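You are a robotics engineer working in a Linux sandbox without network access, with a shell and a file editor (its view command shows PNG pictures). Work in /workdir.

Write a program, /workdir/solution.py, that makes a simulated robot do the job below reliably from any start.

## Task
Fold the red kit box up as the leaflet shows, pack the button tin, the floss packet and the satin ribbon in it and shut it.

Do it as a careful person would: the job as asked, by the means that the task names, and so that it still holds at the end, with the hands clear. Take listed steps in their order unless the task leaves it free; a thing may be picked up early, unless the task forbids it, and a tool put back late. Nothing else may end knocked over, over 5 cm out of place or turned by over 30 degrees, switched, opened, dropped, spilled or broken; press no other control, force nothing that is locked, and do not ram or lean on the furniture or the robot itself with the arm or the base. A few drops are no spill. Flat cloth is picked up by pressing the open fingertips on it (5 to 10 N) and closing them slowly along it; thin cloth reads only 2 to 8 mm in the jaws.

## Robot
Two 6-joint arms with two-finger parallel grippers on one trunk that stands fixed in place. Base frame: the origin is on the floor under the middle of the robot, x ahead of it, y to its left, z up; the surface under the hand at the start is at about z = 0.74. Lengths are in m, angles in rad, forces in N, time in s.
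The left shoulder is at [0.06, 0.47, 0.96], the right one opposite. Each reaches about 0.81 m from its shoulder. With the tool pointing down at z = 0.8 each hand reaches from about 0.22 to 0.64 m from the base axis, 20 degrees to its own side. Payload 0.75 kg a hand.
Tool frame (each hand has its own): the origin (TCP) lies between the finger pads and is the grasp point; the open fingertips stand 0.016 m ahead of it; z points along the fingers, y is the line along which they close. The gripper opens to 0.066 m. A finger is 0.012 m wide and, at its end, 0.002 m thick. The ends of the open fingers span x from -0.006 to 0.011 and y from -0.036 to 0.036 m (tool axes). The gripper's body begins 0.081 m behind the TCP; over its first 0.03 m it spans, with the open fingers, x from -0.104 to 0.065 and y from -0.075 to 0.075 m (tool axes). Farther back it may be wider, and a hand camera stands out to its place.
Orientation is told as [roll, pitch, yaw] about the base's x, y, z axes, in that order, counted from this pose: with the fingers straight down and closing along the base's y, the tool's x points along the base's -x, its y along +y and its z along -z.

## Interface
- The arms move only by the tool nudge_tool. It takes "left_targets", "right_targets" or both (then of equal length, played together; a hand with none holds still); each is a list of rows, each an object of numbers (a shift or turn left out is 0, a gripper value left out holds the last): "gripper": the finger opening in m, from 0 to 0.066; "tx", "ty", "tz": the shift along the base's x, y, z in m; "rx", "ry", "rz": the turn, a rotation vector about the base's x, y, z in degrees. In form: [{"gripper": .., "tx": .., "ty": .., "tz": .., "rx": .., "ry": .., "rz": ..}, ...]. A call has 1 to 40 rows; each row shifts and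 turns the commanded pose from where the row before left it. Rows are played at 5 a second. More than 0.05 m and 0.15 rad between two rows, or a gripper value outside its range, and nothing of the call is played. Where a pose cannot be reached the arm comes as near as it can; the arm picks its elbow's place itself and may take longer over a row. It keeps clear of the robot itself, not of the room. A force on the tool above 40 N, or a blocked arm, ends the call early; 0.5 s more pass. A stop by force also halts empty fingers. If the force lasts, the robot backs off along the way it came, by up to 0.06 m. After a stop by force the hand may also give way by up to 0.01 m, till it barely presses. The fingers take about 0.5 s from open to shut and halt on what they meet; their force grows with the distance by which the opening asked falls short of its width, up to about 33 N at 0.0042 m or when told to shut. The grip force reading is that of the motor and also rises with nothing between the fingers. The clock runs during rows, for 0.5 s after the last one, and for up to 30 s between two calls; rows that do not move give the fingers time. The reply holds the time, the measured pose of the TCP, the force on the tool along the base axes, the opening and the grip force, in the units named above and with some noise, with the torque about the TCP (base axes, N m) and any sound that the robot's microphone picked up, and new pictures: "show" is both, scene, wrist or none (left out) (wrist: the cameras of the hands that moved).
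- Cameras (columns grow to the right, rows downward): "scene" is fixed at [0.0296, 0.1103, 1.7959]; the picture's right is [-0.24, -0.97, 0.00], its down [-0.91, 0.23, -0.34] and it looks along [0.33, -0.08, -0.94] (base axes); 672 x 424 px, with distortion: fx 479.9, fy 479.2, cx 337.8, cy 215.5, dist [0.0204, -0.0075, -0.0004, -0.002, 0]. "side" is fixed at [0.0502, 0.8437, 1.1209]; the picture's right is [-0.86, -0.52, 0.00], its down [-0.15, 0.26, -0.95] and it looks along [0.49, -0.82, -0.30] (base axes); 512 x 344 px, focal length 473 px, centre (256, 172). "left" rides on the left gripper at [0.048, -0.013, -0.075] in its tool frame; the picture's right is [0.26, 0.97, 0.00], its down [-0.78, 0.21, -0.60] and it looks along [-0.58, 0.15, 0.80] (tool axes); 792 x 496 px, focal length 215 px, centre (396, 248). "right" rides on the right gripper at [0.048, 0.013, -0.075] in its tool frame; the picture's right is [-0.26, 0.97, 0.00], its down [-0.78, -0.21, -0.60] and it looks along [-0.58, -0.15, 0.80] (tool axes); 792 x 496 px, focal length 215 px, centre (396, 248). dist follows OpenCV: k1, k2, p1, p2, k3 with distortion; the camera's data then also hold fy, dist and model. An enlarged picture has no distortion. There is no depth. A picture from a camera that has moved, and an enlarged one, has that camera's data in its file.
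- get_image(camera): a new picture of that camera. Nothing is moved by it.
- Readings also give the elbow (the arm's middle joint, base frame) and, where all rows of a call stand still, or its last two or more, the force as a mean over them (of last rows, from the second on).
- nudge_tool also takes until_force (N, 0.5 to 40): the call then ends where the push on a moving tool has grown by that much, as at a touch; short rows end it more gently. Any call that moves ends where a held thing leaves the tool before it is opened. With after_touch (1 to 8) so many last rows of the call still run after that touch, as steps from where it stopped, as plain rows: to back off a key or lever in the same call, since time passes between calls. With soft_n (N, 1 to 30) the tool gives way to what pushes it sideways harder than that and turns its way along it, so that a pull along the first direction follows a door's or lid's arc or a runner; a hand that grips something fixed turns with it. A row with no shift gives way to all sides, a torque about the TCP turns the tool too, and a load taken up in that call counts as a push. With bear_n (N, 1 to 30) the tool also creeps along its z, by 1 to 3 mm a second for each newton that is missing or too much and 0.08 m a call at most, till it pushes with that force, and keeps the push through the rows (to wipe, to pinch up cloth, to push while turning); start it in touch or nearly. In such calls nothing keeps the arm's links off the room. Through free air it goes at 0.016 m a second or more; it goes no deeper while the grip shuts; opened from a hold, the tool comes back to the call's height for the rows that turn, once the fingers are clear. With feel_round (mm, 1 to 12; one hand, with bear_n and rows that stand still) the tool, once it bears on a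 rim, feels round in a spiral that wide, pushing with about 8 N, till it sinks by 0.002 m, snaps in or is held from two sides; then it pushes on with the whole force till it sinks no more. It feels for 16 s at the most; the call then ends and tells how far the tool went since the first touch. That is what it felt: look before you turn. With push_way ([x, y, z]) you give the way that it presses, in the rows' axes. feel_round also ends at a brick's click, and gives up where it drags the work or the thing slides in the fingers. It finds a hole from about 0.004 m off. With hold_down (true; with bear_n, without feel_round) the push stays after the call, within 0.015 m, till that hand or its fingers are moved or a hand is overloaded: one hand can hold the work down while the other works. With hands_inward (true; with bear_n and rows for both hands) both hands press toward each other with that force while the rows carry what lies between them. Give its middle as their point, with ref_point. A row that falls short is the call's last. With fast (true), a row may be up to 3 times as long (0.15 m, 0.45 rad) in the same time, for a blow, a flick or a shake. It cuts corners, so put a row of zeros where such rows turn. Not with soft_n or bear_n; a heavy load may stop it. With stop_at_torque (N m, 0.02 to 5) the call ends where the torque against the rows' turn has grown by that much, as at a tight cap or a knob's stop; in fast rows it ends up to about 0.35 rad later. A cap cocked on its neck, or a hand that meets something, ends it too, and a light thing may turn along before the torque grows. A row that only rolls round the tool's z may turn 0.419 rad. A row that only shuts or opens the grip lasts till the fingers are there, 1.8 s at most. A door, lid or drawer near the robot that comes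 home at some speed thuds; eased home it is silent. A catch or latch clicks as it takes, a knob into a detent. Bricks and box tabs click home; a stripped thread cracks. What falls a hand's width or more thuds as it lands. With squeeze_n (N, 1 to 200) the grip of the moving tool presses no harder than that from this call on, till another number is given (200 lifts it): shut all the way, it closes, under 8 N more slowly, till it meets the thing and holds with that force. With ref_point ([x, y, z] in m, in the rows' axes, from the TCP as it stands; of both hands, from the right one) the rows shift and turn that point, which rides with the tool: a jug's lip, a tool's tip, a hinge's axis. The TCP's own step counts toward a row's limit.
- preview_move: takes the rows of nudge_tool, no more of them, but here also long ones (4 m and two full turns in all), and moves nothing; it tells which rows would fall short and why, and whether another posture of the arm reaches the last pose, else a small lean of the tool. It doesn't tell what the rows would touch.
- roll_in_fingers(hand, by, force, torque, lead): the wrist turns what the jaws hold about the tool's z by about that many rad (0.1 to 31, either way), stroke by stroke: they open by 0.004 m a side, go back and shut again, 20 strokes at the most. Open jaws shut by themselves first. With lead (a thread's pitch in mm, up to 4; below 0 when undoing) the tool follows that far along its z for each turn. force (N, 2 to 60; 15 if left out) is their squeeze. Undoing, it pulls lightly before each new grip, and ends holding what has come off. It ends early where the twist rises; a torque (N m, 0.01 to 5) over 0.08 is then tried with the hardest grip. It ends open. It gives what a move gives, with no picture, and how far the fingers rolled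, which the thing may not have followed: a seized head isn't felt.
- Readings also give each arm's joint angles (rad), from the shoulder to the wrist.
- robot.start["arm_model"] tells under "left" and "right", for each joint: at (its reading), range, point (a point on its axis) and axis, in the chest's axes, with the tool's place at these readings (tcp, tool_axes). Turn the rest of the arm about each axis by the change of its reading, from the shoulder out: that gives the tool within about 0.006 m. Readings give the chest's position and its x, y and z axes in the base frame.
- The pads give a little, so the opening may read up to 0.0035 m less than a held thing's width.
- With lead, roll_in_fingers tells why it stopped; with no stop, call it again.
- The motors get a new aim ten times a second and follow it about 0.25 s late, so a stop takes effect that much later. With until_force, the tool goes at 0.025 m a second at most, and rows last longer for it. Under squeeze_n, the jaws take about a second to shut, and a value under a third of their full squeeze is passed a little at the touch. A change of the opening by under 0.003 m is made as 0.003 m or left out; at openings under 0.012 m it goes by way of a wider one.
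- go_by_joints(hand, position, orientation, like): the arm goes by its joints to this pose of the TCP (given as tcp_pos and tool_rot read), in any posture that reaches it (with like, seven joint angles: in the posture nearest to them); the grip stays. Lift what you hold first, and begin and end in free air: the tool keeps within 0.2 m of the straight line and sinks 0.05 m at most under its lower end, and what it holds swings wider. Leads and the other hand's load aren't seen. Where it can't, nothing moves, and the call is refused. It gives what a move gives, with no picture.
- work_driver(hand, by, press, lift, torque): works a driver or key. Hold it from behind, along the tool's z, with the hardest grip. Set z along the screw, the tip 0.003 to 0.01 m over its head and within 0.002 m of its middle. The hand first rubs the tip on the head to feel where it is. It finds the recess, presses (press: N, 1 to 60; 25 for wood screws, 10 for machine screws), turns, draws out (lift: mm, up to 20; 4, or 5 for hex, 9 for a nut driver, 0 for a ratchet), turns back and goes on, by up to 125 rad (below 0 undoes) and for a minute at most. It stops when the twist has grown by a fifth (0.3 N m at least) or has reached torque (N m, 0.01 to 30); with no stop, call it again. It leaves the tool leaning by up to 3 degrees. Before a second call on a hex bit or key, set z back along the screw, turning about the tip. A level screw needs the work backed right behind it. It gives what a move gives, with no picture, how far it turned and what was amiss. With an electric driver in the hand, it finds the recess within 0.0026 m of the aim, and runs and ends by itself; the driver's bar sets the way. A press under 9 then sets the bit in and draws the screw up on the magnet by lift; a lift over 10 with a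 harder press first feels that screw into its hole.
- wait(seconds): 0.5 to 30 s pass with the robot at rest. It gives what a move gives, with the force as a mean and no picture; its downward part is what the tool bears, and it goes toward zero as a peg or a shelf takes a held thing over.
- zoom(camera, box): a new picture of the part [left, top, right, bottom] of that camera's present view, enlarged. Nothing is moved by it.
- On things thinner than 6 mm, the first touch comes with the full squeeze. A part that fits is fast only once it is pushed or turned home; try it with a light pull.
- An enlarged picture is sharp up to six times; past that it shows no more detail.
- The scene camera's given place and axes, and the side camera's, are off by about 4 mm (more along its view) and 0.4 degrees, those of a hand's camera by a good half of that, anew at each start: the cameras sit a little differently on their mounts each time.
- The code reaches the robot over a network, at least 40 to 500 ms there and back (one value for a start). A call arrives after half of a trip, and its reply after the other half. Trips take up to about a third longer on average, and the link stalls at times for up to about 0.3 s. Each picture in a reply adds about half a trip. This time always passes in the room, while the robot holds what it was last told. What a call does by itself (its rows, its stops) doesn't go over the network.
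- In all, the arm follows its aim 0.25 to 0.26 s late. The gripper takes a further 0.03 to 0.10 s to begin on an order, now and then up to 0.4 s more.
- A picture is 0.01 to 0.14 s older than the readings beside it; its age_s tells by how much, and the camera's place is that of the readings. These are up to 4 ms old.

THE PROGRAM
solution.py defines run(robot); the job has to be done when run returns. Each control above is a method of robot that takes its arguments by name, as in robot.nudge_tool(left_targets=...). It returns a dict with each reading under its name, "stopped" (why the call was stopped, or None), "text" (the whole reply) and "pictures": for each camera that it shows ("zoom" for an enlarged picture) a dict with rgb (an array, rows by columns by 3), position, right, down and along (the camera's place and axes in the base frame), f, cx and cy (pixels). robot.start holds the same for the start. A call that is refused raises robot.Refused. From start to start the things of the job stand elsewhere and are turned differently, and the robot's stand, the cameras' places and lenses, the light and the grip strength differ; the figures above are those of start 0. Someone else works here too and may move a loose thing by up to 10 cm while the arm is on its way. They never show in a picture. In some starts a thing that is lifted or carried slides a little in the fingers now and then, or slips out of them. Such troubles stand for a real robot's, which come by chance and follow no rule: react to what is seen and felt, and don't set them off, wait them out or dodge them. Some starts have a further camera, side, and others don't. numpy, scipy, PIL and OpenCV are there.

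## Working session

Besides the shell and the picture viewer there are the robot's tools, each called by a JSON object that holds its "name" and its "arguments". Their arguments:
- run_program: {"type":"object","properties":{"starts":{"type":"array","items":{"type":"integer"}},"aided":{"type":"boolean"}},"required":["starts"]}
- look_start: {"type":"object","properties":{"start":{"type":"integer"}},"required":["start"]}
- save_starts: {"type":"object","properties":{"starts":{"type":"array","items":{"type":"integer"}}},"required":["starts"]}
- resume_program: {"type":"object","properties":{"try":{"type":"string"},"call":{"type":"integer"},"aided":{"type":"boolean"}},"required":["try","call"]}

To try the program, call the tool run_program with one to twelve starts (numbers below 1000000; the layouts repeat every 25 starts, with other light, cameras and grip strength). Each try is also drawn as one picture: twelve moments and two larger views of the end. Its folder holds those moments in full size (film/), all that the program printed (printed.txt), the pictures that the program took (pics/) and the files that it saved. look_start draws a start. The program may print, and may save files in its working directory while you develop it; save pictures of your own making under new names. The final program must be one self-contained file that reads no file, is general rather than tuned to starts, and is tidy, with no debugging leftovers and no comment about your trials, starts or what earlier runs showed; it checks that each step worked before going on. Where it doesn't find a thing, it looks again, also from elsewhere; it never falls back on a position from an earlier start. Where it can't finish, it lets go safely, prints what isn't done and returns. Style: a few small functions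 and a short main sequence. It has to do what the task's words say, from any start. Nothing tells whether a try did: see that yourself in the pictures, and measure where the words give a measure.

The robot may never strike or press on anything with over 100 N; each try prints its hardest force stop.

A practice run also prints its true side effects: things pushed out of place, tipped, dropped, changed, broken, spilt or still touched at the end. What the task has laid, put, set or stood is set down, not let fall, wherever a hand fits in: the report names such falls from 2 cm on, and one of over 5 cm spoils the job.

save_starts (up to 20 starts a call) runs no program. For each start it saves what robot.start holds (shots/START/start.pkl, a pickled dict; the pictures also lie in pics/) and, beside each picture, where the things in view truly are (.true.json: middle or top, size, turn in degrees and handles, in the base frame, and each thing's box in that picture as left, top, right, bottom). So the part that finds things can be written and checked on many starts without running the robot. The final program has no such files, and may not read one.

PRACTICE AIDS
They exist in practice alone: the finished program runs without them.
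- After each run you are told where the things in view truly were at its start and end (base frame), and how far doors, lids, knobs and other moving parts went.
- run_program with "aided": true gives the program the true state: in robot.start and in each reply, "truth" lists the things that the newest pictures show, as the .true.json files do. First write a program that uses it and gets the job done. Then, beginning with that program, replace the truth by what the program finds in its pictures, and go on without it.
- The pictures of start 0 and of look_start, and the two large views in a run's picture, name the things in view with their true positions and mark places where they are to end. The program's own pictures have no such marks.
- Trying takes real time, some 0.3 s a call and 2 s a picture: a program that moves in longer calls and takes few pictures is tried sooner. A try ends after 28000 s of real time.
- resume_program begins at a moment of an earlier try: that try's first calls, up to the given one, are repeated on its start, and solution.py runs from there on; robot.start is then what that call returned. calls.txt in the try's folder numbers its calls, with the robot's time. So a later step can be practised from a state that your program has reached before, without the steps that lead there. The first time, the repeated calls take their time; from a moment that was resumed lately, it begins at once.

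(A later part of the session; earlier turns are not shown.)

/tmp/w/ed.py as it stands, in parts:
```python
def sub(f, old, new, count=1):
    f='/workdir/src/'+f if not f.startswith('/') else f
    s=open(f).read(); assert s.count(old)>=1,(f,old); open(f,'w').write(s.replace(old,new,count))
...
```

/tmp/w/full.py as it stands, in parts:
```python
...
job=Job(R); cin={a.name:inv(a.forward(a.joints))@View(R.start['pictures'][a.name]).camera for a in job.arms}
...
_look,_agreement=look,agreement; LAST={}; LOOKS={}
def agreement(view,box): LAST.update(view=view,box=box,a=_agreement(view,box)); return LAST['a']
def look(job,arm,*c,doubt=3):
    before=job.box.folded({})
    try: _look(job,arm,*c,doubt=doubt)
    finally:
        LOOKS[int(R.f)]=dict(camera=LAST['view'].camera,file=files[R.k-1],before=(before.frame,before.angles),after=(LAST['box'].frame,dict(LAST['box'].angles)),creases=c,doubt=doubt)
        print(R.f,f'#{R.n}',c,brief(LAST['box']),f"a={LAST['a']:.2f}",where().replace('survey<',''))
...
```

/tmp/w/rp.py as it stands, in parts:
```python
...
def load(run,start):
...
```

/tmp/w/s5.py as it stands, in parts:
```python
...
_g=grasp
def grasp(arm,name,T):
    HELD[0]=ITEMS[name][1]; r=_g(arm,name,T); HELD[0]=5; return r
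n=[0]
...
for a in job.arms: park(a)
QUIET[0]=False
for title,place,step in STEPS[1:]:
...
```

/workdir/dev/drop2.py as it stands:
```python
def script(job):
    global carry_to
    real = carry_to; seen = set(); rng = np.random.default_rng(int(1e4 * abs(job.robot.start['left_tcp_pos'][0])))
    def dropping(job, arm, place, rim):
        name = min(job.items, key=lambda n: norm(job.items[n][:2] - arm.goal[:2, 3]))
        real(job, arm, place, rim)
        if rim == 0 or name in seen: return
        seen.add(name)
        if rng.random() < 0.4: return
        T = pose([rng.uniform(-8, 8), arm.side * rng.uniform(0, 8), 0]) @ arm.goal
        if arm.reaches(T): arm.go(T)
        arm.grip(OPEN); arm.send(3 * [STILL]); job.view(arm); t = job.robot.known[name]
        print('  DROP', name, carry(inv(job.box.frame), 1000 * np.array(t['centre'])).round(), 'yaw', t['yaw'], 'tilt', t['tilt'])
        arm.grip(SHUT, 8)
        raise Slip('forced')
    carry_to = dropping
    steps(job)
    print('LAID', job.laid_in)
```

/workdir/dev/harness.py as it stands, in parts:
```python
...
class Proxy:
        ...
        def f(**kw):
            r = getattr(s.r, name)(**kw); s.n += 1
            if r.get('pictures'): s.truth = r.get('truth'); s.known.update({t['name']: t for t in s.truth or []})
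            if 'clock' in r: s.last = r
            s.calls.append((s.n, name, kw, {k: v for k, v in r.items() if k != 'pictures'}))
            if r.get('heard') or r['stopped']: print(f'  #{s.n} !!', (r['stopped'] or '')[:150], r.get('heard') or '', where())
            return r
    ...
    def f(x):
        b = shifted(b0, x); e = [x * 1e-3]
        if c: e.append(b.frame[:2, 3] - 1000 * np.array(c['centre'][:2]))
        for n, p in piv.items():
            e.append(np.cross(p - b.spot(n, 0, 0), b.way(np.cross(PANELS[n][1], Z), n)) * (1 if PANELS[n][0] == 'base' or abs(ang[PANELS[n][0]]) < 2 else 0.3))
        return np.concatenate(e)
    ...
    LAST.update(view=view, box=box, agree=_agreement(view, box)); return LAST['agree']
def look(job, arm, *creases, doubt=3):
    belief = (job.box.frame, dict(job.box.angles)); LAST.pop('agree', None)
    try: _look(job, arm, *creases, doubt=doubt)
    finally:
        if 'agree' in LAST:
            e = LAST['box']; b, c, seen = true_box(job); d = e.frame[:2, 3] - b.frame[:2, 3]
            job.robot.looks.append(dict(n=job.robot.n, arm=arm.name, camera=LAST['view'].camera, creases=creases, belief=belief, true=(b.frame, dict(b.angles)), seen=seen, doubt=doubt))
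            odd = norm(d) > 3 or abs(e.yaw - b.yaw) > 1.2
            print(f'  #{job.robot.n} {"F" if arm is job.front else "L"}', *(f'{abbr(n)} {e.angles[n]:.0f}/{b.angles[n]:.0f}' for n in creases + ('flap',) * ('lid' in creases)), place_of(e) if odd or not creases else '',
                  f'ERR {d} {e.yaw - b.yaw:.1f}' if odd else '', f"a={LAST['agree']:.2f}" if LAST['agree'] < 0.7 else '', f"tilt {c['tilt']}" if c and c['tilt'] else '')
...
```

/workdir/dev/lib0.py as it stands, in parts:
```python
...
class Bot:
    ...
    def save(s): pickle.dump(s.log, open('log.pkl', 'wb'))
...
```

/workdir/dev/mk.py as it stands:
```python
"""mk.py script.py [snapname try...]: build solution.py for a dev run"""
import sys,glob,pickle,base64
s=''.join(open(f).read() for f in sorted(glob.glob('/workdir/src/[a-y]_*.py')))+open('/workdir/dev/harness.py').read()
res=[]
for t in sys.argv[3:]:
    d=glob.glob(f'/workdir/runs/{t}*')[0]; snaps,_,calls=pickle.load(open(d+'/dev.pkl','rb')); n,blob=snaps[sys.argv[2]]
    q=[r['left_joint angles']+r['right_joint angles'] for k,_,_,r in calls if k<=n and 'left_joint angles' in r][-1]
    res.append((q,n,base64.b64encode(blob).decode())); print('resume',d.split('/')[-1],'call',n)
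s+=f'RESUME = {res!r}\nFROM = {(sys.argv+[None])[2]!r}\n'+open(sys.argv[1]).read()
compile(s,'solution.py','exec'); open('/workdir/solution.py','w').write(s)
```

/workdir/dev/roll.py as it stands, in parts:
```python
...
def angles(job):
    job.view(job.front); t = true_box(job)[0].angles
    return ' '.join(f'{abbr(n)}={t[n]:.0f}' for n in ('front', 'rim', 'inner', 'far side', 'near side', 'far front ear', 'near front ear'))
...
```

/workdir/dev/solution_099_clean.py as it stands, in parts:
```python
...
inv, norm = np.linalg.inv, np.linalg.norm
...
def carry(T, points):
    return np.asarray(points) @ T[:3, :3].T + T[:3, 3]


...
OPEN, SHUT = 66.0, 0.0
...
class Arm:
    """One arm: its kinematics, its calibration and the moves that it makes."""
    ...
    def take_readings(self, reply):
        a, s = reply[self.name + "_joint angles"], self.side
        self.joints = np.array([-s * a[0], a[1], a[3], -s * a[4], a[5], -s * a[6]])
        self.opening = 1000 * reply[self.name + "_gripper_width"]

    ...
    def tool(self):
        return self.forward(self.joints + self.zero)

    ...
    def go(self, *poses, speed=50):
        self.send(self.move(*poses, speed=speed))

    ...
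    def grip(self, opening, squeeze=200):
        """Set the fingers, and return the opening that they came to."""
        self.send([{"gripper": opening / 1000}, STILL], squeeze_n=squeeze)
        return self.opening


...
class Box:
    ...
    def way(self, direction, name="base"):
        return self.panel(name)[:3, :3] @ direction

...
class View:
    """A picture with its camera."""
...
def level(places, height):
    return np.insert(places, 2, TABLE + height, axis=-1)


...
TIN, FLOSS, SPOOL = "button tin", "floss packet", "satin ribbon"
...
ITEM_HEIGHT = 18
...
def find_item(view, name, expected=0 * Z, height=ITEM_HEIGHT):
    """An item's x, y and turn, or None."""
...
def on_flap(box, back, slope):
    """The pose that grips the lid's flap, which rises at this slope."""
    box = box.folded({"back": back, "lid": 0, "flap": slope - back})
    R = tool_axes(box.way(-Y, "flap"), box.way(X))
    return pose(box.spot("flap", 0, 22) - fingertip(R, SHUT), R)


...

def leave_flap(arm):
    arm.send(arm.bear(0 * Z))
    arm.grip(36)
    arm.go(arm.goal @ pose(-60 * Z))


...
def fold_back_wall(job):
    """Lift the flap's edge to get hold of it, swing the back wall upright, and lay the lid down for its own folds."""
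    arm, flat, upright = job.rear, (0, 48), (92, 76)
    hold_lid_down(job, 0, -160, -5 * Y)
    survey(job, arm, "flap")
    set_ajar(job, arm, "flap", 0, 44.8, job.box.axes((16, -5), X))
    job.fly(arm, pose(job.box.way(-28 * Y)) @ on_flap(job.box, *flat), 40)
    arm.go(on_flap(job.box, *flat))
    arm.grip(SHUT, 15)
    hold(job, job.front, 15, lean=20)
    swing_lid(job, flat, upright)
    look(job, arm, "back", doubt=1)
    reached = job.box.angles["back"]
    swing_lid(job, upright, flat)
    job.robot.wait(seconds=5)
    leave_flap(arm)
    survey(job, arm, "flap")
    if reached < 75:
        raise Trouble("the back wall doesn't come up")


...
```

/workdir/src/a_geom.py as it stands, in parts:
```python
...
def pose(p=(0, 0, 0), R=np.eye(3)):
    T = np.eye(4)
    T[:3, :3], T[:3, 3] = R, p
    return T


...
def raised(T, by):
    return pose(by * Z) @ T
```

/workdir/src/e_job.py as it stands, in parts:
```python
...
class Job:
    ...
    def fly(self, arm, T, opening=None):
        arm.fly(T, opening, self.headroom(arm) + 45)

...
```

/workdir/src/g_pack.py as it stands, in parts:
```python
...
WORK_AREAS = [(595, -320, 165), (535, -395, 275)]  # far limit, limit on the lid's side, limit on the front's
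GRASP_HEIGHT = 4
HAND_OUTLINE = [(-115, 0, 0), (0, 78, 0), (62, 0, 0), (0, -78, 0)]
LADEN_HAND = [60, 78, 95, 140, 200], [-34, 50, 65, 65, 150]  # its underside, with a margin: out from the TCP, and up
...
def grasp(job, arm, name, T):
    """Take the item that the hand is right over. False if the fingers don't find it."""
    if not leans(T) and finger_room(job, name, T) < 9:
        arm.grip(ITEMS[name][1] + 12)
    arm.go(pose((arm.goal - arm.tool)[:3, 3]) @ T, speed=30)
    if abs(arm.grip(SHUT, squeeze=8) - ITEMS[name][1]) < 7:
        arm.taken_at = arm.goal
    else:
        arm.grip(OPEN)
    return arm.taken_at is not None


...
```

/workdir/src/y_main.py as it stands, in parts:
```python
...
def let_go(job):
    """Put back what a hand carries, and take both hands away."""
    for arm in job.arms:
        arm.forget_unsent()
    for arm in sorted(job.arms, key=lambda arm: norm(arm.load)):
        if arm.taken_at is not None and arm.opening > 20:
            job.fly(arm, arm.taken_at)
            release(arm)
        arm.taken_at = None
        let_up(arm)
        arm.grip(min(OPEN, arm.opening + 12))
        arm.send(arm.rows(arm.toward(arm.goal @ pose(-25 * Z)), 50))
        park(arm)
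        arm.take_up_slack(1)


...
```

```bash
cd /workdir; cat > /tmp/w/e103.py <<'EOF'
exec(open('/tmp/w/ed.py').read())
sub(F,'''    job.fly(arm, pose(job.box.way(-28 * Y)) @ on_flap(job.box, *flat), 40)
    arm.go(on_flap(job.box, *flat))
    arm.grip(SHUT, 15)
''','''    take_flap(job, on_flap(job.box, *flat))
''')
sub(F,'''def leave_flap(arm):''','''def take_flap(job, T):
    """Slide the lower finger under the flap, as clear of the table as the gap allows, and grip."""
    arm, entry = job.rear, raised(T, np.interp(job.box.angles["flap"], (8, 16), (0, 4)))
    job.fly(arm, pose(job.box.way(-28 * Y)) @ entry, 40)
    arm.go(entry)
    arm.grip(26)
    arm.go(T)
    arm.grip(SHUT, 15)


def leave_flap(arm):''')
sub(M,"arm.taken_at is not None and arm.opening > 20:","arm.taken_at is not None and arm.grip(SHUT, ITEM_SQUEEZE) > 20:")
sub(G,"arm.grip(SHUT, squeeze=8)","arm.grip(SHUT, ITEM_SQUEEZE)")
sub(G,"GRASP_HEIGHT = 4\n","GRASP_HEIGHT, ITEM_SQUEEZE = 4, 8\n")
sub('/workdir/dev/harness.py',"def look(job, arm, *creases, doubt=3):","def look(job, arm, *creases, doubt=3, **kw):")
sub('/workdir/dev/harness.py',"_look(job, arm, *creases, doubt=doubt)","_look(job, arm, *creases, doubt=doubt, **kw)")
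sub('/tmp/w/full.py',"def look(job,arm,*c,doubt=3):","def look(job,arm,*c,doubt=3,**kw):")
sub('/tmp/w/full.py',"_look(job,arm,*c,doubt=doubt)","_look(job,arm,*c,doubt=doubt,**kw)")
sub('/tmp/w/s5.py',"def grasp(arm,name,T):","def grasp(job,arm,name,T):")
sub('/tmp/w/s5.py',"_g(arm,name,T)","_g(job,arm,name,T)")
EOF
python3 /tmp/w/e103.py; export OMP_NUM_THREADS=1 OPENBLAS_NUM_THREADS=1; sed 's/QUIET\[0\]=False/QUIET[0]=True/g' /tmp/w/s5.py > /tmp/w/s5q.py; for s in 1 -1; do python3 dev/check.py $s /tmp/w/s5q.py 0 0 2>&1 | grep -B1 -v '^==' | tail -14 & done; wait; python3 dev/mk.py dev/drop2.py
```

```text
== shut the box
clock 1253
== shut the box
clock 1283
```

{"name": "run_program", "arguments": {"starts": [221,213,220,222,209,203,208,210], "aided": true}}

```text
start 221: the program ran to its end; ended at 1556 s after 553 calls; force stops 0; side effects: kit floss was dropped, not set down; button tin was let fall 5 cm into its place; floss packet was let fall 6 cm into its place; picture: runs/102_start221/film.png
truly, at the start (base frame, m): red kit box middle [0.414, 0.131, 0.741], turned -176.0 degrees; button tin middle [0.502, 0.416, 0.749], turned -117.0 degrees; red kit box inside top [0.414, 0.13, 0.742], turned -176.0 degrees; floss packet middle [0.432, 0.32, 0.751], turned 22.0 degrees; satin ribbon middle [0.606, -0.411, 0.749], turned 109.0 degrees; red kit box inner wall middle [0.401, 0.298, 0.741], turned to -0.0 degrees (shut 90.0, open 0.0); red kit box wall top middle [0.404, 0.27, 0.741], turned to -0.0 degrees (shut 90.0, open 0.0); red kit box front wall middle [0.406, 0.242, 0.741], turned to -0.0 degrees (shut 90.0, open 0.0); red kit box left front ear middle [0.512, 0.251, 0.741], turned to -0.0 degrees (shut 90.0, open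 0.0); red kit box right front ear middle [0.299, 0.234, 0.741], turned to -0.0 degrees (shut 90.0, open 0.0); red kit box right lid wing middle [0.333, -0.097, 0.741], turned to 0.0 degrees (shut 90.0, open 0.0); red kit box right back ear middle [0.316, 0.013, 0.741], turned to 0.0 degrees (shut 90.0, open 0.0); red kit box lid middle [0.431, -0.086, 0.741], turned to 0.0 degrees (shut 90.0, open 0.0); red kit box left side middle [0.521, 0.139, 0.741], turned to 0.0 degrees (shut 90.0, open 0.0); red kit box back wall middle [0.423, 0.021, 0.741], turned to -0.0 degrees (shut 90.0, open 0.0); red kit box lid flap middle [0.439, -0.188, 0.741], turned to 0.0 degrees (shut 90.0, open 0.0)
truly, at the end (base frame, m): red kit box middle [0.385, -0.003, 0.741], turned -179.0 degrees; button tin middle [0.411, 0.027, 0.751], turned -89.0 degrees; red kit box inside top [0.385, -0.004, 0.742], turned -179.0 degrees; floss packet middle [0.355, 0.015, 0.751], turned 91.0 degrees; satin ribbon middle [0.406, -0.046, 0.751], turned -160.0 degrees; corner post middle [0.37, -0.85, 0.793], turned -90.0 degrees; red kit box right back ear middle [0.332, -0.083, 0.767], turned to 95.5 degrees (shut 90.0, open 0.0)
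truly, parts that move: red kit box inner wall turns from 90 (shut) to 0 (open) degrees: -0 at the start, -0.1 to 139.7 on the way, 88.8 at the end; red kit box wall top turns from 90 (shut) to 0 (open) degrees: -0 at the start, -0.1 to 92.1 on the way, 90.4 at the end; red kit box front wall turns from 90 (shut) to 0 (open) degrees: -0 at the start, -0 to 90.5 on the way, 89.5 at the end; red kit box left front ear turns from 90 (shut) to 0 (open) degrees: -0 at the start, -10.8 to 132.1 on the way, 89.6 at the end; red kit box right front ear turns from 90 (shut) to 0 (open) degrees: -0 at the start, -25.9 to 132.3 on the way, 89.6 at the end; red kit box right lid wing turns from 90 (shut) to 0 (open) degrees: 0 at the start, 0 to 157.6 on the way, 93.7 at the end; red kit box right back ear turns from 90 (shut) to 0 (open) degrees: 0 at the start, -25.8 to 165.7 on the way, 95.5 at the end; red kit box lid turns from 90 (shut) to 0 (open) degrees: 0 at the start, -1.7 to 91.3 on the way, 91.3 at the end

start 213: the program ran to its end; ended at 1422 s after 465 calls; force stops 0; side effects: kit tin was dropped, not set down; button tin was let fall 5 cm into its place; picture: runs/102_start213/film.png
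truly, at the start (base frame, m): red kit box middle [0.419, 0.085, 0.741], turned 150.0 degrees; button tin middle [0.398, 0.322, 0.749], turned 107.0 degrees; red kit box inside top [0.418, 0.084, 0.742], turned 150.0 degrees; floss packet middle [0.551, 0.312, 0.749], turned -172.0 degrees; satin ribbon middle [0.589, -0.263, 0.749], turned 164.0 degrees; red kit box back wall middle [0.363, -0.01, 0.741], turned to -0.0 degrees (shut 90.0, open 0.0); red kit box lid middle [0.309, -0.103, 0.741], turned to -0.0 degrees (shut 90.0, open 0.0); red kit box right front ear middle [0.383, 0.235, 0.741], turned to -0.0 degrees (shut 90.0, open 0.0); red kit box left back ear middle [0.455, -0.063, 0.741], turned to 0.0 degrees (shut 90.0, open 0.0); red kit box left lid wing middle [0.392, -0.155, 0.741], turned to 0.0 degrees (shut 90.0, open 0.0); red kit box right back ear middle [0.271, 0.044, 0.741], turned to 0.0 degrees (shut 90.0, open 0.0); red kit box inner wall middle [0.503, 0.23, 0.741], turned to -0.0 degrees (shut 90.0, open 0.0); red kit box right lid wing middle [0.222, -0.056, 0.741], turned to 0.0 degrees (shut 90.0, open 0.0); red kit box wall top middle [0.489, 0.205, 0.741], turned to -0.0 degrees (shut 90.0, open 0.0); red kit box front wall middle [0.474, 0.181, 0.741], turned to -0.0 degrees (shut 90.0, open 0.0); red kit box lid flap middle [0.257, -0.192, 0.741], turned to 0.0 degrees (shut 90.0, open 0.0)
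truly, at the end (base frame, m): red kit box middle [0.4, 0.006, 0.741], turned -179.0 degrees; button tin middle [0.433, 0.038, 0.751], turned 90.0 degrees; red kit box inside top [0.4, 0.005, 0.742], turned -179.0 degrees; floss packet middle [0.37, 0.028, 0.751], turned -89.0 degrees; satin ribbon middle [0.419, -0.038, 0.751], turned -78.0 degrees; corner post middle [0.37, -0.85, 0.793], turned -90.0 degrees; red kit box wall top middle [0.399, 0.089, 0.793], turned to 90.4 degrees (shut 90.0, open 0.0); red kit box right front ear middle [0.347, 0.088, 0.767], turned to 89.6 degrees (shut 90.0, open 0.0)
truly, parts that move: red kit box back wall turns from 90 (shut) to 0 (open) degrees: -0 at the start, -0.8 to 90.6 on the way, 88.4 at the end; red kit box lid turns from 90 (shut) to 0 (open) degrees: -0 at the start, -1.6 to 91.2 on the way, 91.2 at the end; red kit box right front ear turns from 90 (shut) to 0 (open) degrees: -0 at the start, -27.7 to 134.1 on the way, 89.6 at the end; red kit box left back ear turns from 90 (shut) to 0 (open) degrees: 0 at the start, -5.5 to 166.3 on the way, 97 at the end; red kit box left lid wing turns from 90 (shut) to 0 (open) degrees: 0 at the start, 0 to 150.5 on the way, 89.4 at the end; red kit box right back ear turns from 90 (shut) to 0 (open) degrees: 0 at the start, -27.7 to 162.8 on the way, 96 at the end; red kit box inner wall turns from 90 (shut) to 0 (open) degrees: -0 at the start, -0 to 126.2 on the way, 88.8 at the end; red kit box right lid wing turns from 90 (shut) to 0 (open) degrees: 0 at the start, 0 to 160.6 on the way, 95.6 at the end

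start 220: the program ran to its end; ended at 1571 s after 527 calls; force stops 0; side effects: kit ribbon was dropped, not set down; satin ribbon was let fall 5 cm into its place; picture: runs/102_start220/film.png
truly, at the start (base frame, m): red kit box middle [0.449, 0.012, 0.741], turned -10.0 degrees; button tin middle [0.516, 0.443, 0.749], turned 37.0 degrees; red kit box inside top [0.449, 0.014, 0.742], turned -10.0 degrees; floss packet middle [0.701, 0.288, 0.749], turned 72.0 degrees; satin ribbon middle [0.43, -0.344, 0.749], turned 40.0 degrees; red kit box left front ear middle [0.326, -0.08, 0.741], turned to -0.0 degrees (shut 90.0, open 0.0); red kit box left side middle [0.344, 0.03, 0.741], turned to -0.0 degrees (shut 90.0, open 0.0); red kit box left lid wing middle [0.389, 0.247, 0.741], turned to 0.0 degrees (shut 90.0, open 0.0); red kit box front wall middle [0.431, -0.097, 0.741], turned to -0.0 degrees (shut 90.0, open 0.0); red kit box wall top middle [0.426, -0.125, 0.741], turned to -0.0 degrees (shut 90.0, open 0.0); red kit box lid middle [0.485, 0.227, 0.741], turned to 0.0 degrees (shut 90.0, open 0.0); red kit box lid flap middle [0.503, 0.329, 0.741], turned to 0.0 degrees (shut 90.0, open 0.0); red kit box inner wall middle [0.422, -0.152, 0.741], turned to -0.0 degrees (shut 90.0, open 0.0); red kit box left back ear middle [0.362, 0.139, 0.741], turned to 0.0 degrees (shut 90.0, open 0.0); red kit box back wall middle [0.468, 0.122, 0.741], turned to -0.0 degrees (shut 90.0, open 0.0); red kit box right lid wing middle [0.583, 0.215, 0.741], turned to 0.0 degrees (shut 90.0, open 0.0)
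truly, at the end (base frame, m): red kit box middle [0.399, -0.012, 0.741], turned -1.0 degrees; button tin middle [0.429, 0.019, 0.751], turned 89.0 degrees; red kit box inside top [0.399, -0.011, 0.742], turned -1.0 degrees; floss packet middle [0.373, 0.013, 0.751], turned 89.0 degrees; satin ribbon middle [0.42, -0.051, 0.751], turned 129.0 degrees; corner post middle [0.42, -0.8, 0.793], turned -90.0 degrees; red kit box left front ear middle [0.346, -0.093, 0.767], turned to 89.6 degrees (shut 90.0, open 0.0); red kit box wall top middle [0.398, -0.094, 0.793], turned to 94.9 degrees (shut 90.0, open 0.0)
truly, parts that move: red kit box left front ear turns from 90 (shut) to 0 (open) degrees: -0 at the start, -22.6 to 133.5 on the way, 89.6 at the end; red kit box left side turns from 90 (shut) to 0 (open) degrees: -0 at the start, -0 to 147.1 on the way, 89.6 at the end; red kit box left lid wing turns from 90 (shut) to 0 (open) degrees: 0 at the start, 0 to 157.2 on the way, 93.4 at the end; red kit box front wall turns from 90 (shut) to 0 (open) degrees: -0 at the start, -0 to 90.5 on the way, 89.5 at the end; red kit box wall top turns from 90 (shut) to 0 (open) degrees: -0 at the start, -0 to 111.8 on the way, 94.9 at the end; red kit box lid turns from 90 (shut) to 0 (open) degrees: 0 at the start, -1.4 to 94.4 on the way, 94.3 at the end; red kit box lid flap turns from 90 (shut) to 0 (open) degrees: 0 at the start, -16 to 113.4 on the way, 85.5 at the end; red kit box inner wall turns from 90 (shut) to 0 (open) degrees: -0 at the start, -0.1 to 94.7 on the way, 84.3 at the end

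start 222: the program ran to its end; ended at 1354 s after 533 calls; force stops 0; side effects: kit tin was dropped, not set down; button tin was let fall 6 cm into its place; picture: runs/102_start222/film.png
truly, at the start (base frame, m): red kit box middle [0.462, -0.092, 0.741], turned 2.0 degrees; button tin middle [0.551, 0.361, 0.749], turned 149.0 degrees; red kit box inside top [0.462, -0.091, 0.742], turned 2.0 degrees; floss packet middle [0.371, 0.368, 0.749], turned 66.0 degrees; satin ribbon middle [0.541, -0.362, 0.749], turned -40.0 degrees; red kit box left side middle [0.355, -0.096, 0.741], turned to -0.0 degrees (shut 90.0, open 0.0); red kit box left front ear middle [0.36, -0.208, 0.741], turned to -0.0 degrees (shut 90.0, open 0.0); red kit box left back ear middle [0.351, 0.013, 0.741], turned to 0.0 degrees (shut 90.0, open 0.0); red kit box front wall middle [0.467, -0.202, 0.741], turned to -0.0 degrees (shut 90.0, open 0.0); red kit box wall top middle [0.468, -0.231, 0.741], turned to -0.0 degrees (shut 90.0, open 0.0); red kit box back wall middle [0.457, 0.019, 0.741], turned to -0.0 degrees (shut 90.0, open 0.0); red kit box inner wall middle [0.469, -0.259, 0.741], turned to -0.0 degrees (shut 90.0, open 0.0); red kit box left lid wing middle [0.355, 0.125, 0.741], turned to 0.0 degrees (shut 90.0, open 0.0); red kit box right side middle [0.569, -0.087, 0.741], turned to -0.0 degrees (shut 90.0, open 0.0); red kit box right front ear middle [0.574, -0.199, 0.741], turned to -0.0 degrees (shut 90.0, open 0.0); red kit box lid middle [0.453, 0.126, 0.741], turned to 0.0 degrees (shut 90.0, open 0.0)
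truly, at the end (base frame, m): red kit box middle [0.391, 0.003, 0.741], turned -1.0 degrees; button tin middle [0.417, 0.034, 0.751], turned -91.0 degrees; red kit box inside top [0.391, 0.004, 0.742], turned -1.0 degrees; floss packet middle [0.36, 0.028, 0.751], turned 88.0 degrees; satin ribbon middle [0.411, -0.037, 0.751], turned 47.0 degrees; red kit box left back ear middle [0.339, 0.082, 0.767], turned to 98.6 degrees (shut 90.0, open 0.0); corner post middle [0.42, -0.85, 0.793], turned -90.0 degrees
truly, parts that move: red kit box left side turns from 90 (shut) to 0 (open) degrees: -0 at the start, -0 to 148.5 on the way, 89.5 at the end; red kit box left front ear turns from 90 (shut) to 0 (open) degrees: -0 at the start, -26.7 to 131.4 on the way, 89.6 at the end; red kit box left back ear turns from 90 (shut) to 0 (open) degrees: 0 at the start, -26.6 to 166.7 on the way, 98.6 at the end; red kit box front wall turns from 90 (shut) to 0 (open) degrees: -0 at the start, -0 to 90.5 on the way, 89.5 at the end; red kit box wall top turns from 90 (shut) to 0 (open) degrees: -0 at the start, -0 to 113.8 on the way, 93.3 at the end; red kit box back wall turns from 90 (shut) to 0 (open) degrees: -0 at the start, -1 to 90.6 on the way, 88.8 at the end; red kit box inner wall turns from 90 (shut) to 0 (open) degrees: -0 at the start, -0.1 to 107.6 on the way, 85.9 at the end; red kit box left lid wing turns from 90 (shut) to 0 (open) degrees: 0 at the start, 0 to 158.3 on the way, 94 at the end

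start 209: the program ran to its end; ended at 1498 s after 537 calls; force stops 0; side effects: kit floss was dropped, not set down; kit ribbon was dropped, not set down; button tin was let fall 5 cm into its place; floss packet was let fall 6 cm into its place; satin ribbon was let fall 6 cm into its place; picture: runs/102_start209/film.png
truly, at the start (base frame, m): red kit box middle [0.436, -0.056, 0.741], turned 11.0 degrees; button tin middle [0.652, 0.386, 0.749], turned 138.0 degrees; red kit box inside top [0.435, -0.055, 0.742], turned 11.0 degrees; floss packet middle [0.439, 0.378, 0.749], turned 170.0 degrees; satin ribbon middle [0.473, -0.321, 0.749], turned -15.0 degrees; red kit box left lid wing middle [0.298, 0.144, 0.741], turned to 0.0 degrees (shut 90.0, open 0.0); red kit box left side middle [0.33, -0.075, 0.741], turned to 0.0 degrees (shut 90.0, open 0.0); red kit box lid middle [0.396, 0.158, 0.741], turned to 0.0 degrees (shut 90.0, open 0.0); red kit box left front ear middle [0.351, -0.185, 0.741], turned to -0.0 degrees (shut 90.0, open 0.0); red kit box lid flap middle [0.377, 0.259, 0.741], turned to 0.0 degrees (shut 90.0, open 0.0); red kit box left back ear middle [0.31, 0.033, 0.741], turned to 0.0 degrees (shut 90.0, open 0.0); red kit box front wall middle [0.456, -0.165, 0.741], turned to -0.0 degrees (shut 90.0, open 0.0); red kit box back wall middle [0.415, 0.053, 0.741], turned to -0.0 degrees (shut 90.0, open 0.0); red kit box wall top middle [0.461, -0.193, 0.741], turned to -0.0 degrees (shut 90.0, open 0.0); red kit box right lid wing middle [0.491, 0.18, 0.741], turned to 0.0 degrees (shut 90.0, open 0.0); red kit box inner wall middle [0.466, -0.22, 0.741], turned to -0.0 degrees (shut 90.0, open 0.0)
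truly, at the end (base frame, m): red kit box middle [0.404, -0.006, 0.741], turned -2.0 degrees; button tin middle [0.433, 0.023, 0.751], turned 88.0 degrees; red kit box inside top [0.404, -0.005, 0.742], turned -2.0 degrees; floss packet middle [0.383, 0.023, 0.751], turned -91.0 degrees; satin ribbon middle [0.423, -0.049, 0.751], turned 73.0 degrees; red kit box wall top middle [0.402, -0.089, 0.793], turned to 90.2 degrees (shut 90.0, open 0.0); red kit box left front ear middle [0.35, -0.087, 0.767], turned to 89.6 degrees (shut 90.0, open 0.0)
truly, parts that move: red kit box left lid wing turns from 90 (shut) to 0 (open) degrees: 0 at the start, 0 to 159.2 on the way, 94.7 at the end; red kit box left side turns from 90 (shut) to 0 (open) degrees: 0 at the start, 0 to 149.6 on the way, 89.3 at the end; red kit box lid turns from 90 (shut) to 0 (open) degrees: 0 at the start, -1.7 to 90.8 on the way, 90.8 at the end; red kit box left front ear turns from 90 (shut) to 0 (open) degrees: -0 at the start, -27.7 to 133.3 on the way, 89.6 at the end; red kit box lid flap turns from 90 (shut) to 0 (open) degrees: 0 at the start, -14.5 to 123 on the way, 89.1 at the end; red kit box left back ear turns from 90 (shut) to 0 (open) degrees: 0 at the start, -27.7 to 163.1 on the way, 96.5 at the end; red kit box front wall turns from 90 (shut) to 0 (open) degrees: -0 at the start, -0 to 90.5 on the way, 89.5 at the end; red kit box back wall turns from 90 (shut) to 0 (open) degrees: -0 at the start, -0.7 to 90.6 on the way, 88.3 at the end

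start 203: the program ran to its end; ended at 1451 s after 584 calls; force stops 0; side effects: kit floss was dropped, not set down; button tin was let fall 5 cm into its place; floss packet was let fall 7 cm into its place; picture: runs/102_start203/film.png
truly, at the start (base frame, m): red kit box middle [0.502, 0.2, 0.741], turned 161.0 degrees; button tin middle [0.6, 0.381, 0.751], turned 104.0 degrees; red kit box inside top [0.501, 0.199, 0.742], turned 161.0 degrees; floss packet middle [0.718, 0.427, 0.749], turned -29.0 degrees; satin ribbon middle [0.455, -0.302, 0.749], turned -123.0 degrees; red kit box right lid wing middle [0.337, 0.022, 0.741], turned to 0.0 degrees (shut 90.0, open 0.0); red kit box lid middle [0.431, -0.006, 0.741], turned to 0.0 degrees (shut 90.0, open 0.0); red kit box lid flap middle [0.398, -0.103, 0.741], turned to 0.0 degrees (shut 90.0, open 0.0); red kit box right back ear middle [0.365, 0.13, 0.741], turned to 0.0 degrees (shut 90.0, open 0.0); red kit box back wall middle [0.466, 0.095, 0.741], turned to -0.0 degrees (shut 90.0, open 0.0); red kit box left lid wing middle [0.523, -0.041, 0.741], turned to 0.0 degrees (shut 90.0, open 0.0); red kit box right front ear middle [0.437, 0.34, 0.741], turned to -0.0 degrees (shut 90.0, open 0.0); red kit box left back ear middle [0.567, 0.061, 0.741], turned to 0.0 degrees (shut 90.0, open 0.0); red kit box right side middle [0.4, 0.235, 0.741], turned to -0.0 degrees (shut 90.0, open 0.0); red kit box front wall middle [0.537, 0.305, 0.741], turned to -0.0 degrees (shut 90.0, open 0.0); red kit box wall top middle [0.547, 0.332, 0.741], turned to -0.0 degrees (shut 90.0, open 0.0)
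truly, at the end (base frame, m): red kit box middle [0.392, 0.008, 0.741], turned -180.0 degrees; button tin middle [0.423, 0.043, 0.751], turned 90.0 degrees; red kit box inside top [0.392, 0.007, 0.742], turned -180.0 degrees; floss packet middle [0.361, 0.031, 0.751], turned -89.0 degrees; satin ribbon middle [0.414, -0.034, 0.751], turned 147.0 degrees; corner post middle [0.42, -0.8, 0.793], turned -90.0 degrees; red kit box right front ear middle [0.34, 0.09, 0.767], turned to 89.6 degrees (shut 90.0, open 0.0); red kit box wall top middle [0.392, 0.091, 0.793], turned to 93.0 degrees (shut 90.0, open 0.0)
truly, parts that move: red kit box right lid wing turns from 90 (shut) to 0 (open) degrees: 0 at the start, 0 to 152.6 on the way, 90.5 at the end; red kit box lid turns from 90 (shut) to 0 (open) degrees: 0 at the start, -1.4 to 92.6 on the way, 92.6 at the end; red kit box lid flap turns from 90 (shut) to 0 (open) degrees: 0 at the start, -15.5 to 124.6 on the way, 87.1 at the end; red kit box right back ear turns from 90 (shut) to 0 (open) degrees: 0 at the start, -26.1 to 162.9 on the way, 95.7 at the end; red kit box back wall turns from 90 (shut) to 0 (open) degrees: -0 at the start, -0.7 to 90.6 on the way, 88.4 at the end; red kit box left lid wing turns from 90 (shut) to 0 (open) degrees: 0 at the start, 0 to 152 on the way, 90.1 at the end; red kit box right front ear turns from 90 (shut) to 0 (open) degrees: -0 at the start, -26.1 to 132.5 on the way, 89.6 at the end; red kit box left back ear turns from 90 (shut) to 0 (open) degrees: 0 at the start, -18.2 to 165.8 on the way, 96.2 at the end

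start 208: the program ran to its end; ended at 1678 s after 567 calls; force stops 0; side effects: kit tin was dropped, not set down; kit floss was dropped, not set down; kit ribbon was dropped, not set down; button tin was let fall 6 cm into its place; floss packet was let fall 5 cm into its place; satin ribbon was let fall 6 cm into its place; picture: runs/102_start208/film.png
truly, at the start (base frame, m): red kit box middle [0.357, 0.119, 0.741], turned -40.0 degrees; button tin middle [0.32, 0.353, 0.749], turned 16.0 degrees; red kit box inside top [0.358, 0.12, 0.742], turned -40.0 degrees; floss packet middle [0.385, 0.513, 0.749], turned -75.0 degrees; satin ribbon middle [0.573, -0.221, 0.749], turned 169.0 degrees; red kit box front wall middle [0.286, 0.034, 0.741], turned to -0.0 degrees (shut 90.0, open 0.0); red kit box wall top middle [0.268, 0.013, 0.741], turned to -0.0 degrees (shut 90.0, open 0.0); red kit box inner wall middle [0.25, -0.009, 0.741], turned to -0.0 degrees (shut 90.0, open 0.0); red kit box right front ear middle [0.367, -0.035, 0.741], turned to -0.0 degrees (shut 90.0, open 0.0); red kit box left front ear middle [0.204, 0.102, 0.741], turned to -0.0 degrees (shut 90.0, open 0.0); red kit box right side middle [0.439, 0.05, 0.741], turned to -0.0 degrees (shut 90.0, open 0.0); red kit box left side middle [0.275, 0.188, 0.741], turned to -0.0 degrees (shut 90.0, open 0.0); red kit box back wall middle [0.428, 0.204, 0.741], turned to -0.0 degrees (shut 90.0, open 0.0); red kit box right back ear middle [0.51, 0.134, 0.741], turned to 0.0 degrees (shut 90.0, open 0.0); red kit box left back ear middle [0.346, 0.272, 0.741], turned to 0.0 degrees (shut 90.0, open 0.0); red kit box left lid wing middle [0.425, 0.352, 0.741],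 turned to 0.0 degrees (shut 90.0, open 0.0)
truly, at the end (base frame, m): red kit box middle [0.402, -0.012, 0.741], turned -2.0 degrees; button tin middle [0.437, 0.025, 0.751], turned 89.0 degrees; red kit box inside top [0.402, -0.011, 0.742], turned -2.0 degrees; floss packet middle [0.372, 0.011, 0.751], turned -93.0 degrees; satin ribbon middle [0.42, -0.052, 0.751], turned 79.0 degrees; corner post middle [0.32, -0.75, 0.793], turned -90.0 degrees; corner post middle [0.32, -0.81, 0.793], turned -90.0 degrees; door panel middle [0.436, -0.775, 0.793], turned -90.0 degrees; red kit box wall top middle [0.4, -0.095, 0.793], turned to 95.5 degrees (shut 90.0, open 0.0); red kit box left front ear middle [0.348, -0.093, 0.767], turned to 89.6 degrees (shut 90.0, open 0.0); corner post middle [0.32, -0.87, 0.793], turned -90.0 degrees
truly, parts that move: red kit box front wall turns from 90 (shut) to 0 (open) degrees: -0 at the start, -0 to 90.5 on the way, 89.5 at the end; red kit box wall top turns from 90 (shut) to 0 (open) degrees: -0 at the start, -0 to 113.3 on the way, 95.5 at the end; red kit box inner wall turns from 90 (shut) to 0 (open) degrees: -0 at the start, -0.1 to 92.3 on the way, 83.6 at the end; red kit box right front ear turns from 90 (shut) to 0 (open) degrees: -0 at the start, -5.7 to 133.1 on the way, 89.6 at the end; red kit box left front ear turns from 90 (shut) to 0 (open) degrees: -0 at the start, -27.7 to 132.5 on the way, 89.6 at the end; red kit box right side turns from 90 (shut) to 0 (open) degrees: -0 at the start, -0 to 140.4 on the way, 89.7 at the end; red kit box left side turns from 90 (shut) to 0 (open) degrees: -0 at the start, -0 to 149.2 on the way, 89.9 at the end; red kit box back wall turns from 90 (shut) to 0 (open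) degrees: -0 at the start, -0.9 to 90.6 on the way, 87.4 at the end

start 210: the program ran to its end; ended at 1357 s after 527 calls; force stops 0; side effects: kit tin was dropped, not set down; button tin was let fall 6 cm into its place; picture: runs/102_start210/film.png
truly, at the start (base frame, m): red kit box middle [0.483, 0.045, 0.741], turned -174.0 degrees; button tin middle [0.686, 0.218, 0.749], turned -99.0 degrees; red kit box inside top [0.483, 0.044, 0.742], turned -174.0 degrees; floss packet middle [0.6, 0.321, 0.749], turned -133.0 degrees; satin ribbon middle [0.487, -0.374, 0.749], turned -15.0 degrees; red kit box right lid wing middle [0.41, -0.186, 0.741], turned to 0.0 degrees (shut 90.0, open 0.0); red kit box right back ear middle [0.389, -0.076, 0.741], turned to 0.0 degrees (shut 90.0, open 0.0); red kit box lid middle [0.507, -0.171, 0.741], turned to 0.0 degrees (shut 90.0, open 0.0); red kit box back wall middle [0.495, -0.065, 0.741], turned to -0.0 degrees (shut 90.0, open 0.0); red kit box right side middle [0.376, 0.033, 0.741], turned to -0.0 degrees (shut 90.0, open 0.0); red kit box lid flap middle [0.519, -0.273, 0.741], turned to 0.0 degrees (shut 90.0, open 0.0); red kit box left lid wing middle [0.605, -0.164, 0.741], turned to 0.0 degrees (shut 90.0, open 0.0); red kit box left back ear middle [0.601, -0.052, 0.741], turned to 0.0 degrees (shut 90.0, open 0.0); red kit box right front ear middle [0.364, 0.144, 0.741], turned to -0.0 degrees (shut 90.0, open 0.0); red kit box left side middle [0.589, 0.057, 0.741], turned to -0.0 degrees (shut 90.0, open 0.0); red kit box wall top middle [0.467, 0.184, 0.741], turned to -0.0 degrees (shut 90.0, open 0.0)
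truly, at the end (base frame, m): red kit box middle [0.394, -0.002, 0.741], turned -180.0 degrees; button tin middle [0.421, 0.032, 0.751], turned -89.0 degrees; red kit box inside top [0.394, -0.003, 0.742], turned -180.0 degrees; floss packet middle [0.364, 0.018, 0.751], turned -90.0 degrees; satin ribbon middle [0.413, -0.043, 0.751], turned 75.0 degrees; red kit box right back ear middle [0.341, -0.081, 0.767], turned to 97.5 degrees (shut 90.0, open 0.0)
truly, parts that move: red kit box right lid wing turns from 90 (shut) to 0 (open) degrees: 0 at the start, 0 to 158.3 on the way, 94 at the end; red kit box right back ear turns from 90 (shut) to 0 (open) degrees: 0 at the start, -27.7 to 164.8 on the way, 97.5 at the end; red kit box lid turns from 90 (shut) to 0 (open) degrees: 0 at the start, -1.4 to 93.5 on the way, 93.5 at the end; red kit box back wall turns from 90 (shut) to 0 (open) degrees: -0 at the start, -0.5 to 90.6 on the way, 88.5 at the end; red kit box right side turns from 90 (shut) to 0 (open) degrees: -0 at the start, -0 to 149.1 on the way, 89.7 at the end; red kit box lid flap turns from 90 (shut) to 0 (open) degrees: 0 at the start, -15.6 to 124.2 on the way, 86.5 at the end; red kit box left lid wing turns from 90 (shut) to 0 (open) degrees: 0 at the start, 0 to 151.1 on the way, 89.4 at the end; red kit box left back ear turns from 90 (shut) to 0 (open) degrees: 0 at the start, -4.6 to 165.4 on the way, 97.7 at the end
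```

```bash
cd /workdir; for d in runs/102_*; do echo "== $d"; grep "DROP\|LAID\|Trouble\|!!" $d/printed.txt | grep -v "forced\|click\|Trouble: stopped" | sed 's/; the commanded pose is now the measured one//' | cut -c1-150; done; python3 - <<'E'
import pickle,glob,numpy as np
for d in sorted(glob.glob('/workdir/runs/102_*')):
    _,looks,calls=pickle.load(open(d+'/dev.pkl','rb'))
    k=next((i for i,c in enumerate(calls) if c[2].get('squeeze_n')==15 and any(l['creases']==('flap',) and 0<c[0]-l['n']<7 for l in looks)),None)
    a=next(x for x in calls[k][2] if 'targets' in x).split('_')[0]; l=[l for l in looks if l['n']<calls[k][0]][-1]
    print(d[-3:],'flap',round(l['true'][1]['flap']),[c[3][a+'_wrist_force'][1:] for c in calls[k-4:k]],calls[k][3][a+'_gripper_width'])
E
```

```text
== runs/102_start203
  DROP button tin [18. 35. 10.] yaw 91.0 tilt 0
  #484 !! stopped in row 7 (left hand): the held thing left the tool  carry_to<dropping<put
  DROP floss packet [-24.  27.  10.] yaw -91.0 tilt 0
LAID {'satin ribbon', 'button tin', 'floss packet'}
== runs/102_start208
  DROP button tin [ 32. -41.  10.] yaw 91.0 tilt 0
  DROP floss packet [-23. -26.  10.] yaw -89.0 tilt 0
  DROP satin ribbon [26. 55. 10.] yaw 80.0 tilt 0
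LAID {'satin ribbon', 'floss packet'}
== runs/102_start209
  DROP button tin [ 28. -34.  10.] yaw 89.0 tilt 0
  DROP floss packet [-15. -27.  10.] yaw -91.0 tilt 0
  DROP satin ribbon [20. 50. 10.] yaw 74.0 tilt 0
LAID {'button tin', 'satin ribbon'}
== runs/102_start210
  DROP button tin [27. 40. 10.] yaw -90.0 tilt 0
LAID {'satin ribbon', 'floss packet', 'button tin'}
== runs/102_start213
  DROP button tin [30. 30. 10.] yaw 90.0 tilt 0
LAID {'floss packet', 'satin ribbon'}
== runs/102_start220
  DROP button tin [ 23. -30.  10.] yaw 89.0 tilt 0
  DROP satin ribbon [24. 49. 10.] yaw 130.0 tilt 0
LAID {'floss packet', 'satin ribbon', 'button tin'}
== runs/102_start221
  DROP button tin [27. 42. 10.] yaw -90.0 tilt 0
  DROP floss packet [-37.  37.  10.] yaw 89.0 tilt 0
LAID {'satin ribbon', 'floss packet', 'button tin'}
== runs/102_start222
  #202 !! stopped in row 2 (right hand): the held thing left the tool  grip<pinch_hem<lock_front_wall
  DROP button tin [ 33. -32.  10.] yaw -91.0 tilt 0
  DROP satin ribbon [23. 50. 10.] yaw 50.0 tilt 0
LAID {'satin ribbon', 'floss packet', 'button tin'}
203 flap 33 [[-0.3, 3.8], [-1.2, 3.1], [-0.3, 1.8], [-1.3, 3.5]] 0.0012
208 flap 16 [[0.1, 4.3], [3.4, 2.7], [2.3, 3.2], [3.3, 3.3]] 0.0012
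209 flap 17 [[1.2, 4.5], [3.5, 2.8], [3.6, 3.6], [2.4, 4.4]] 0.0014
210 flap 34 [[-0.4, 3.8], [-1.7, 3.0], [-1.3, 2.3], [-2.2, 3.2]] 0.001
213 flap 13 [[-1.2, 3.7], [-3.5, 3.4], [-2.1, 0.1], [-2.5, 3.9]] 0.0012
220 flap 26 [[0.6, 3.5], [2.0, 3.3], [1.6, 4.1], [1.5, 4.1]] 0.001
221 flap 20 [[-0.3, 3.5], [-2.8, 2.3], [-2.8, 3.6], [-2.6, 4.2]] 0.0013
222 flap 30 [[1.2, 3.9], [2.3, 3.2], [2.5, 2.6], [1.3, 4.3]] 0.0013
```

```bash
cd /workdir; cat > /tmp/w/held.py <<'E'
import pickle,glob,json,re
exec(open('/workdir/dev/solution_099_clean.py').read())
from PIL import Image
ims=[]
for d in sorted(glob.glob('/workdir/runs/102_*')):
    snaps,looks,calls=pickle.load(open(d+'/dev.pkl','rb')); lo,hi=snaps['floss'][0],snaps['ribbon'][0]
    files=sorted(f for f in glob.glob(d+'/pics/*.png') if '/000' not in f); pics=dict(zip([c[0] for c in calls if c[1]=='get_image'],files))
    w=[(c[3]['right_gripper_width'],c[3]['right_grip_force']) for c in calls if lo<c[0]<=hi and c[1]=='nudge_tool' and c[3]['right_grip_force']>3]
    l=[l for l in looks if lo<l['n']<=hi and l['arm']=='right'][-1]; f=pics[l['n']]
    v=View(dict(json.load(open(f[:-3]+'json')),rgb=np.array(Image.open(f).convert('RGB')))); v.camera=l['camera']
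    a=Arm.__new__(Arm); a.__dict__.update(pickle.loads(snaps['ribbon'][1])[1][1]); a.take_readings([c[3] for c in calls if c[0]<l['n'] and c[1]=='nudge_tool'][-1])
    h=ITEM_HEIGHT+a.tool[2,3]-760; p=find_item(v,SPOOL,a.tool[:3,3],h)
    print(d[-3:],None if p is None else carry(inv(a.tool),level(p[:2],h)).round(1),w)
    ims.append(v.rgb[110:330,280:500])
Image.fromarray(np.hstack(ims)).save('/tmp/w/f.png')
E
python3 /tmp/w/held.py
```

```text
203 [-0.9 -0.9  2. ] [(0.0493, 7.1), (0.049, 6.8), (0.049, 6.6), (0.049, 6.9)]
208 [-1.  -0.4  2. ] [(0.049, 7.1), (0.049, 6.8), (0.049, 7.2), (0.049, 7.5), (0.049, 6.9), (0.049, 7.8)]
209 [ 1.3 -2.1  2. ] [(0.049, 8.1), (0.049, 8.7), (0.049, 8.4), (0.0, 25.2), (0.0, 25.8), (0.0, 25.8), (0.0, 26.0), (0.0, 25.3), (0.049, 8.2), (0.049, 7.8), (0.049, 8.3)]
210 [-1.7  1.7  2. ] [(0.0492, 9.0), (0.0488, 8.9), (0.0488, 9.4), (0.0488, 8.7)]
213 [-4.9 -0.3  2. ] [(0.0488, 8.7), (0.0488, 8.3), (0.0488, 9.3), (0.0488, 8.6)]
220 [5.3 0.2 2.1] [(0.0488, 7.9), (0.0488, 7.9), (0.0488, 7.5), (0.0488, 7.3), (0.0488, 8.1), (0.0488, 8.1)]
221 [-5.8  1.   1.9] [(0.0488, 8.9), (0.0488, 8.7), (0.0488, 8.8), (0.0488, 8.3)]
222 [3.7 2.  2. ] [(0.049, 7.6), (0.049, 8.0), (0.049, 7.6), (0.0491, 5.7), (0.0491, 5.7), (0.0491, 5.6)]
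```

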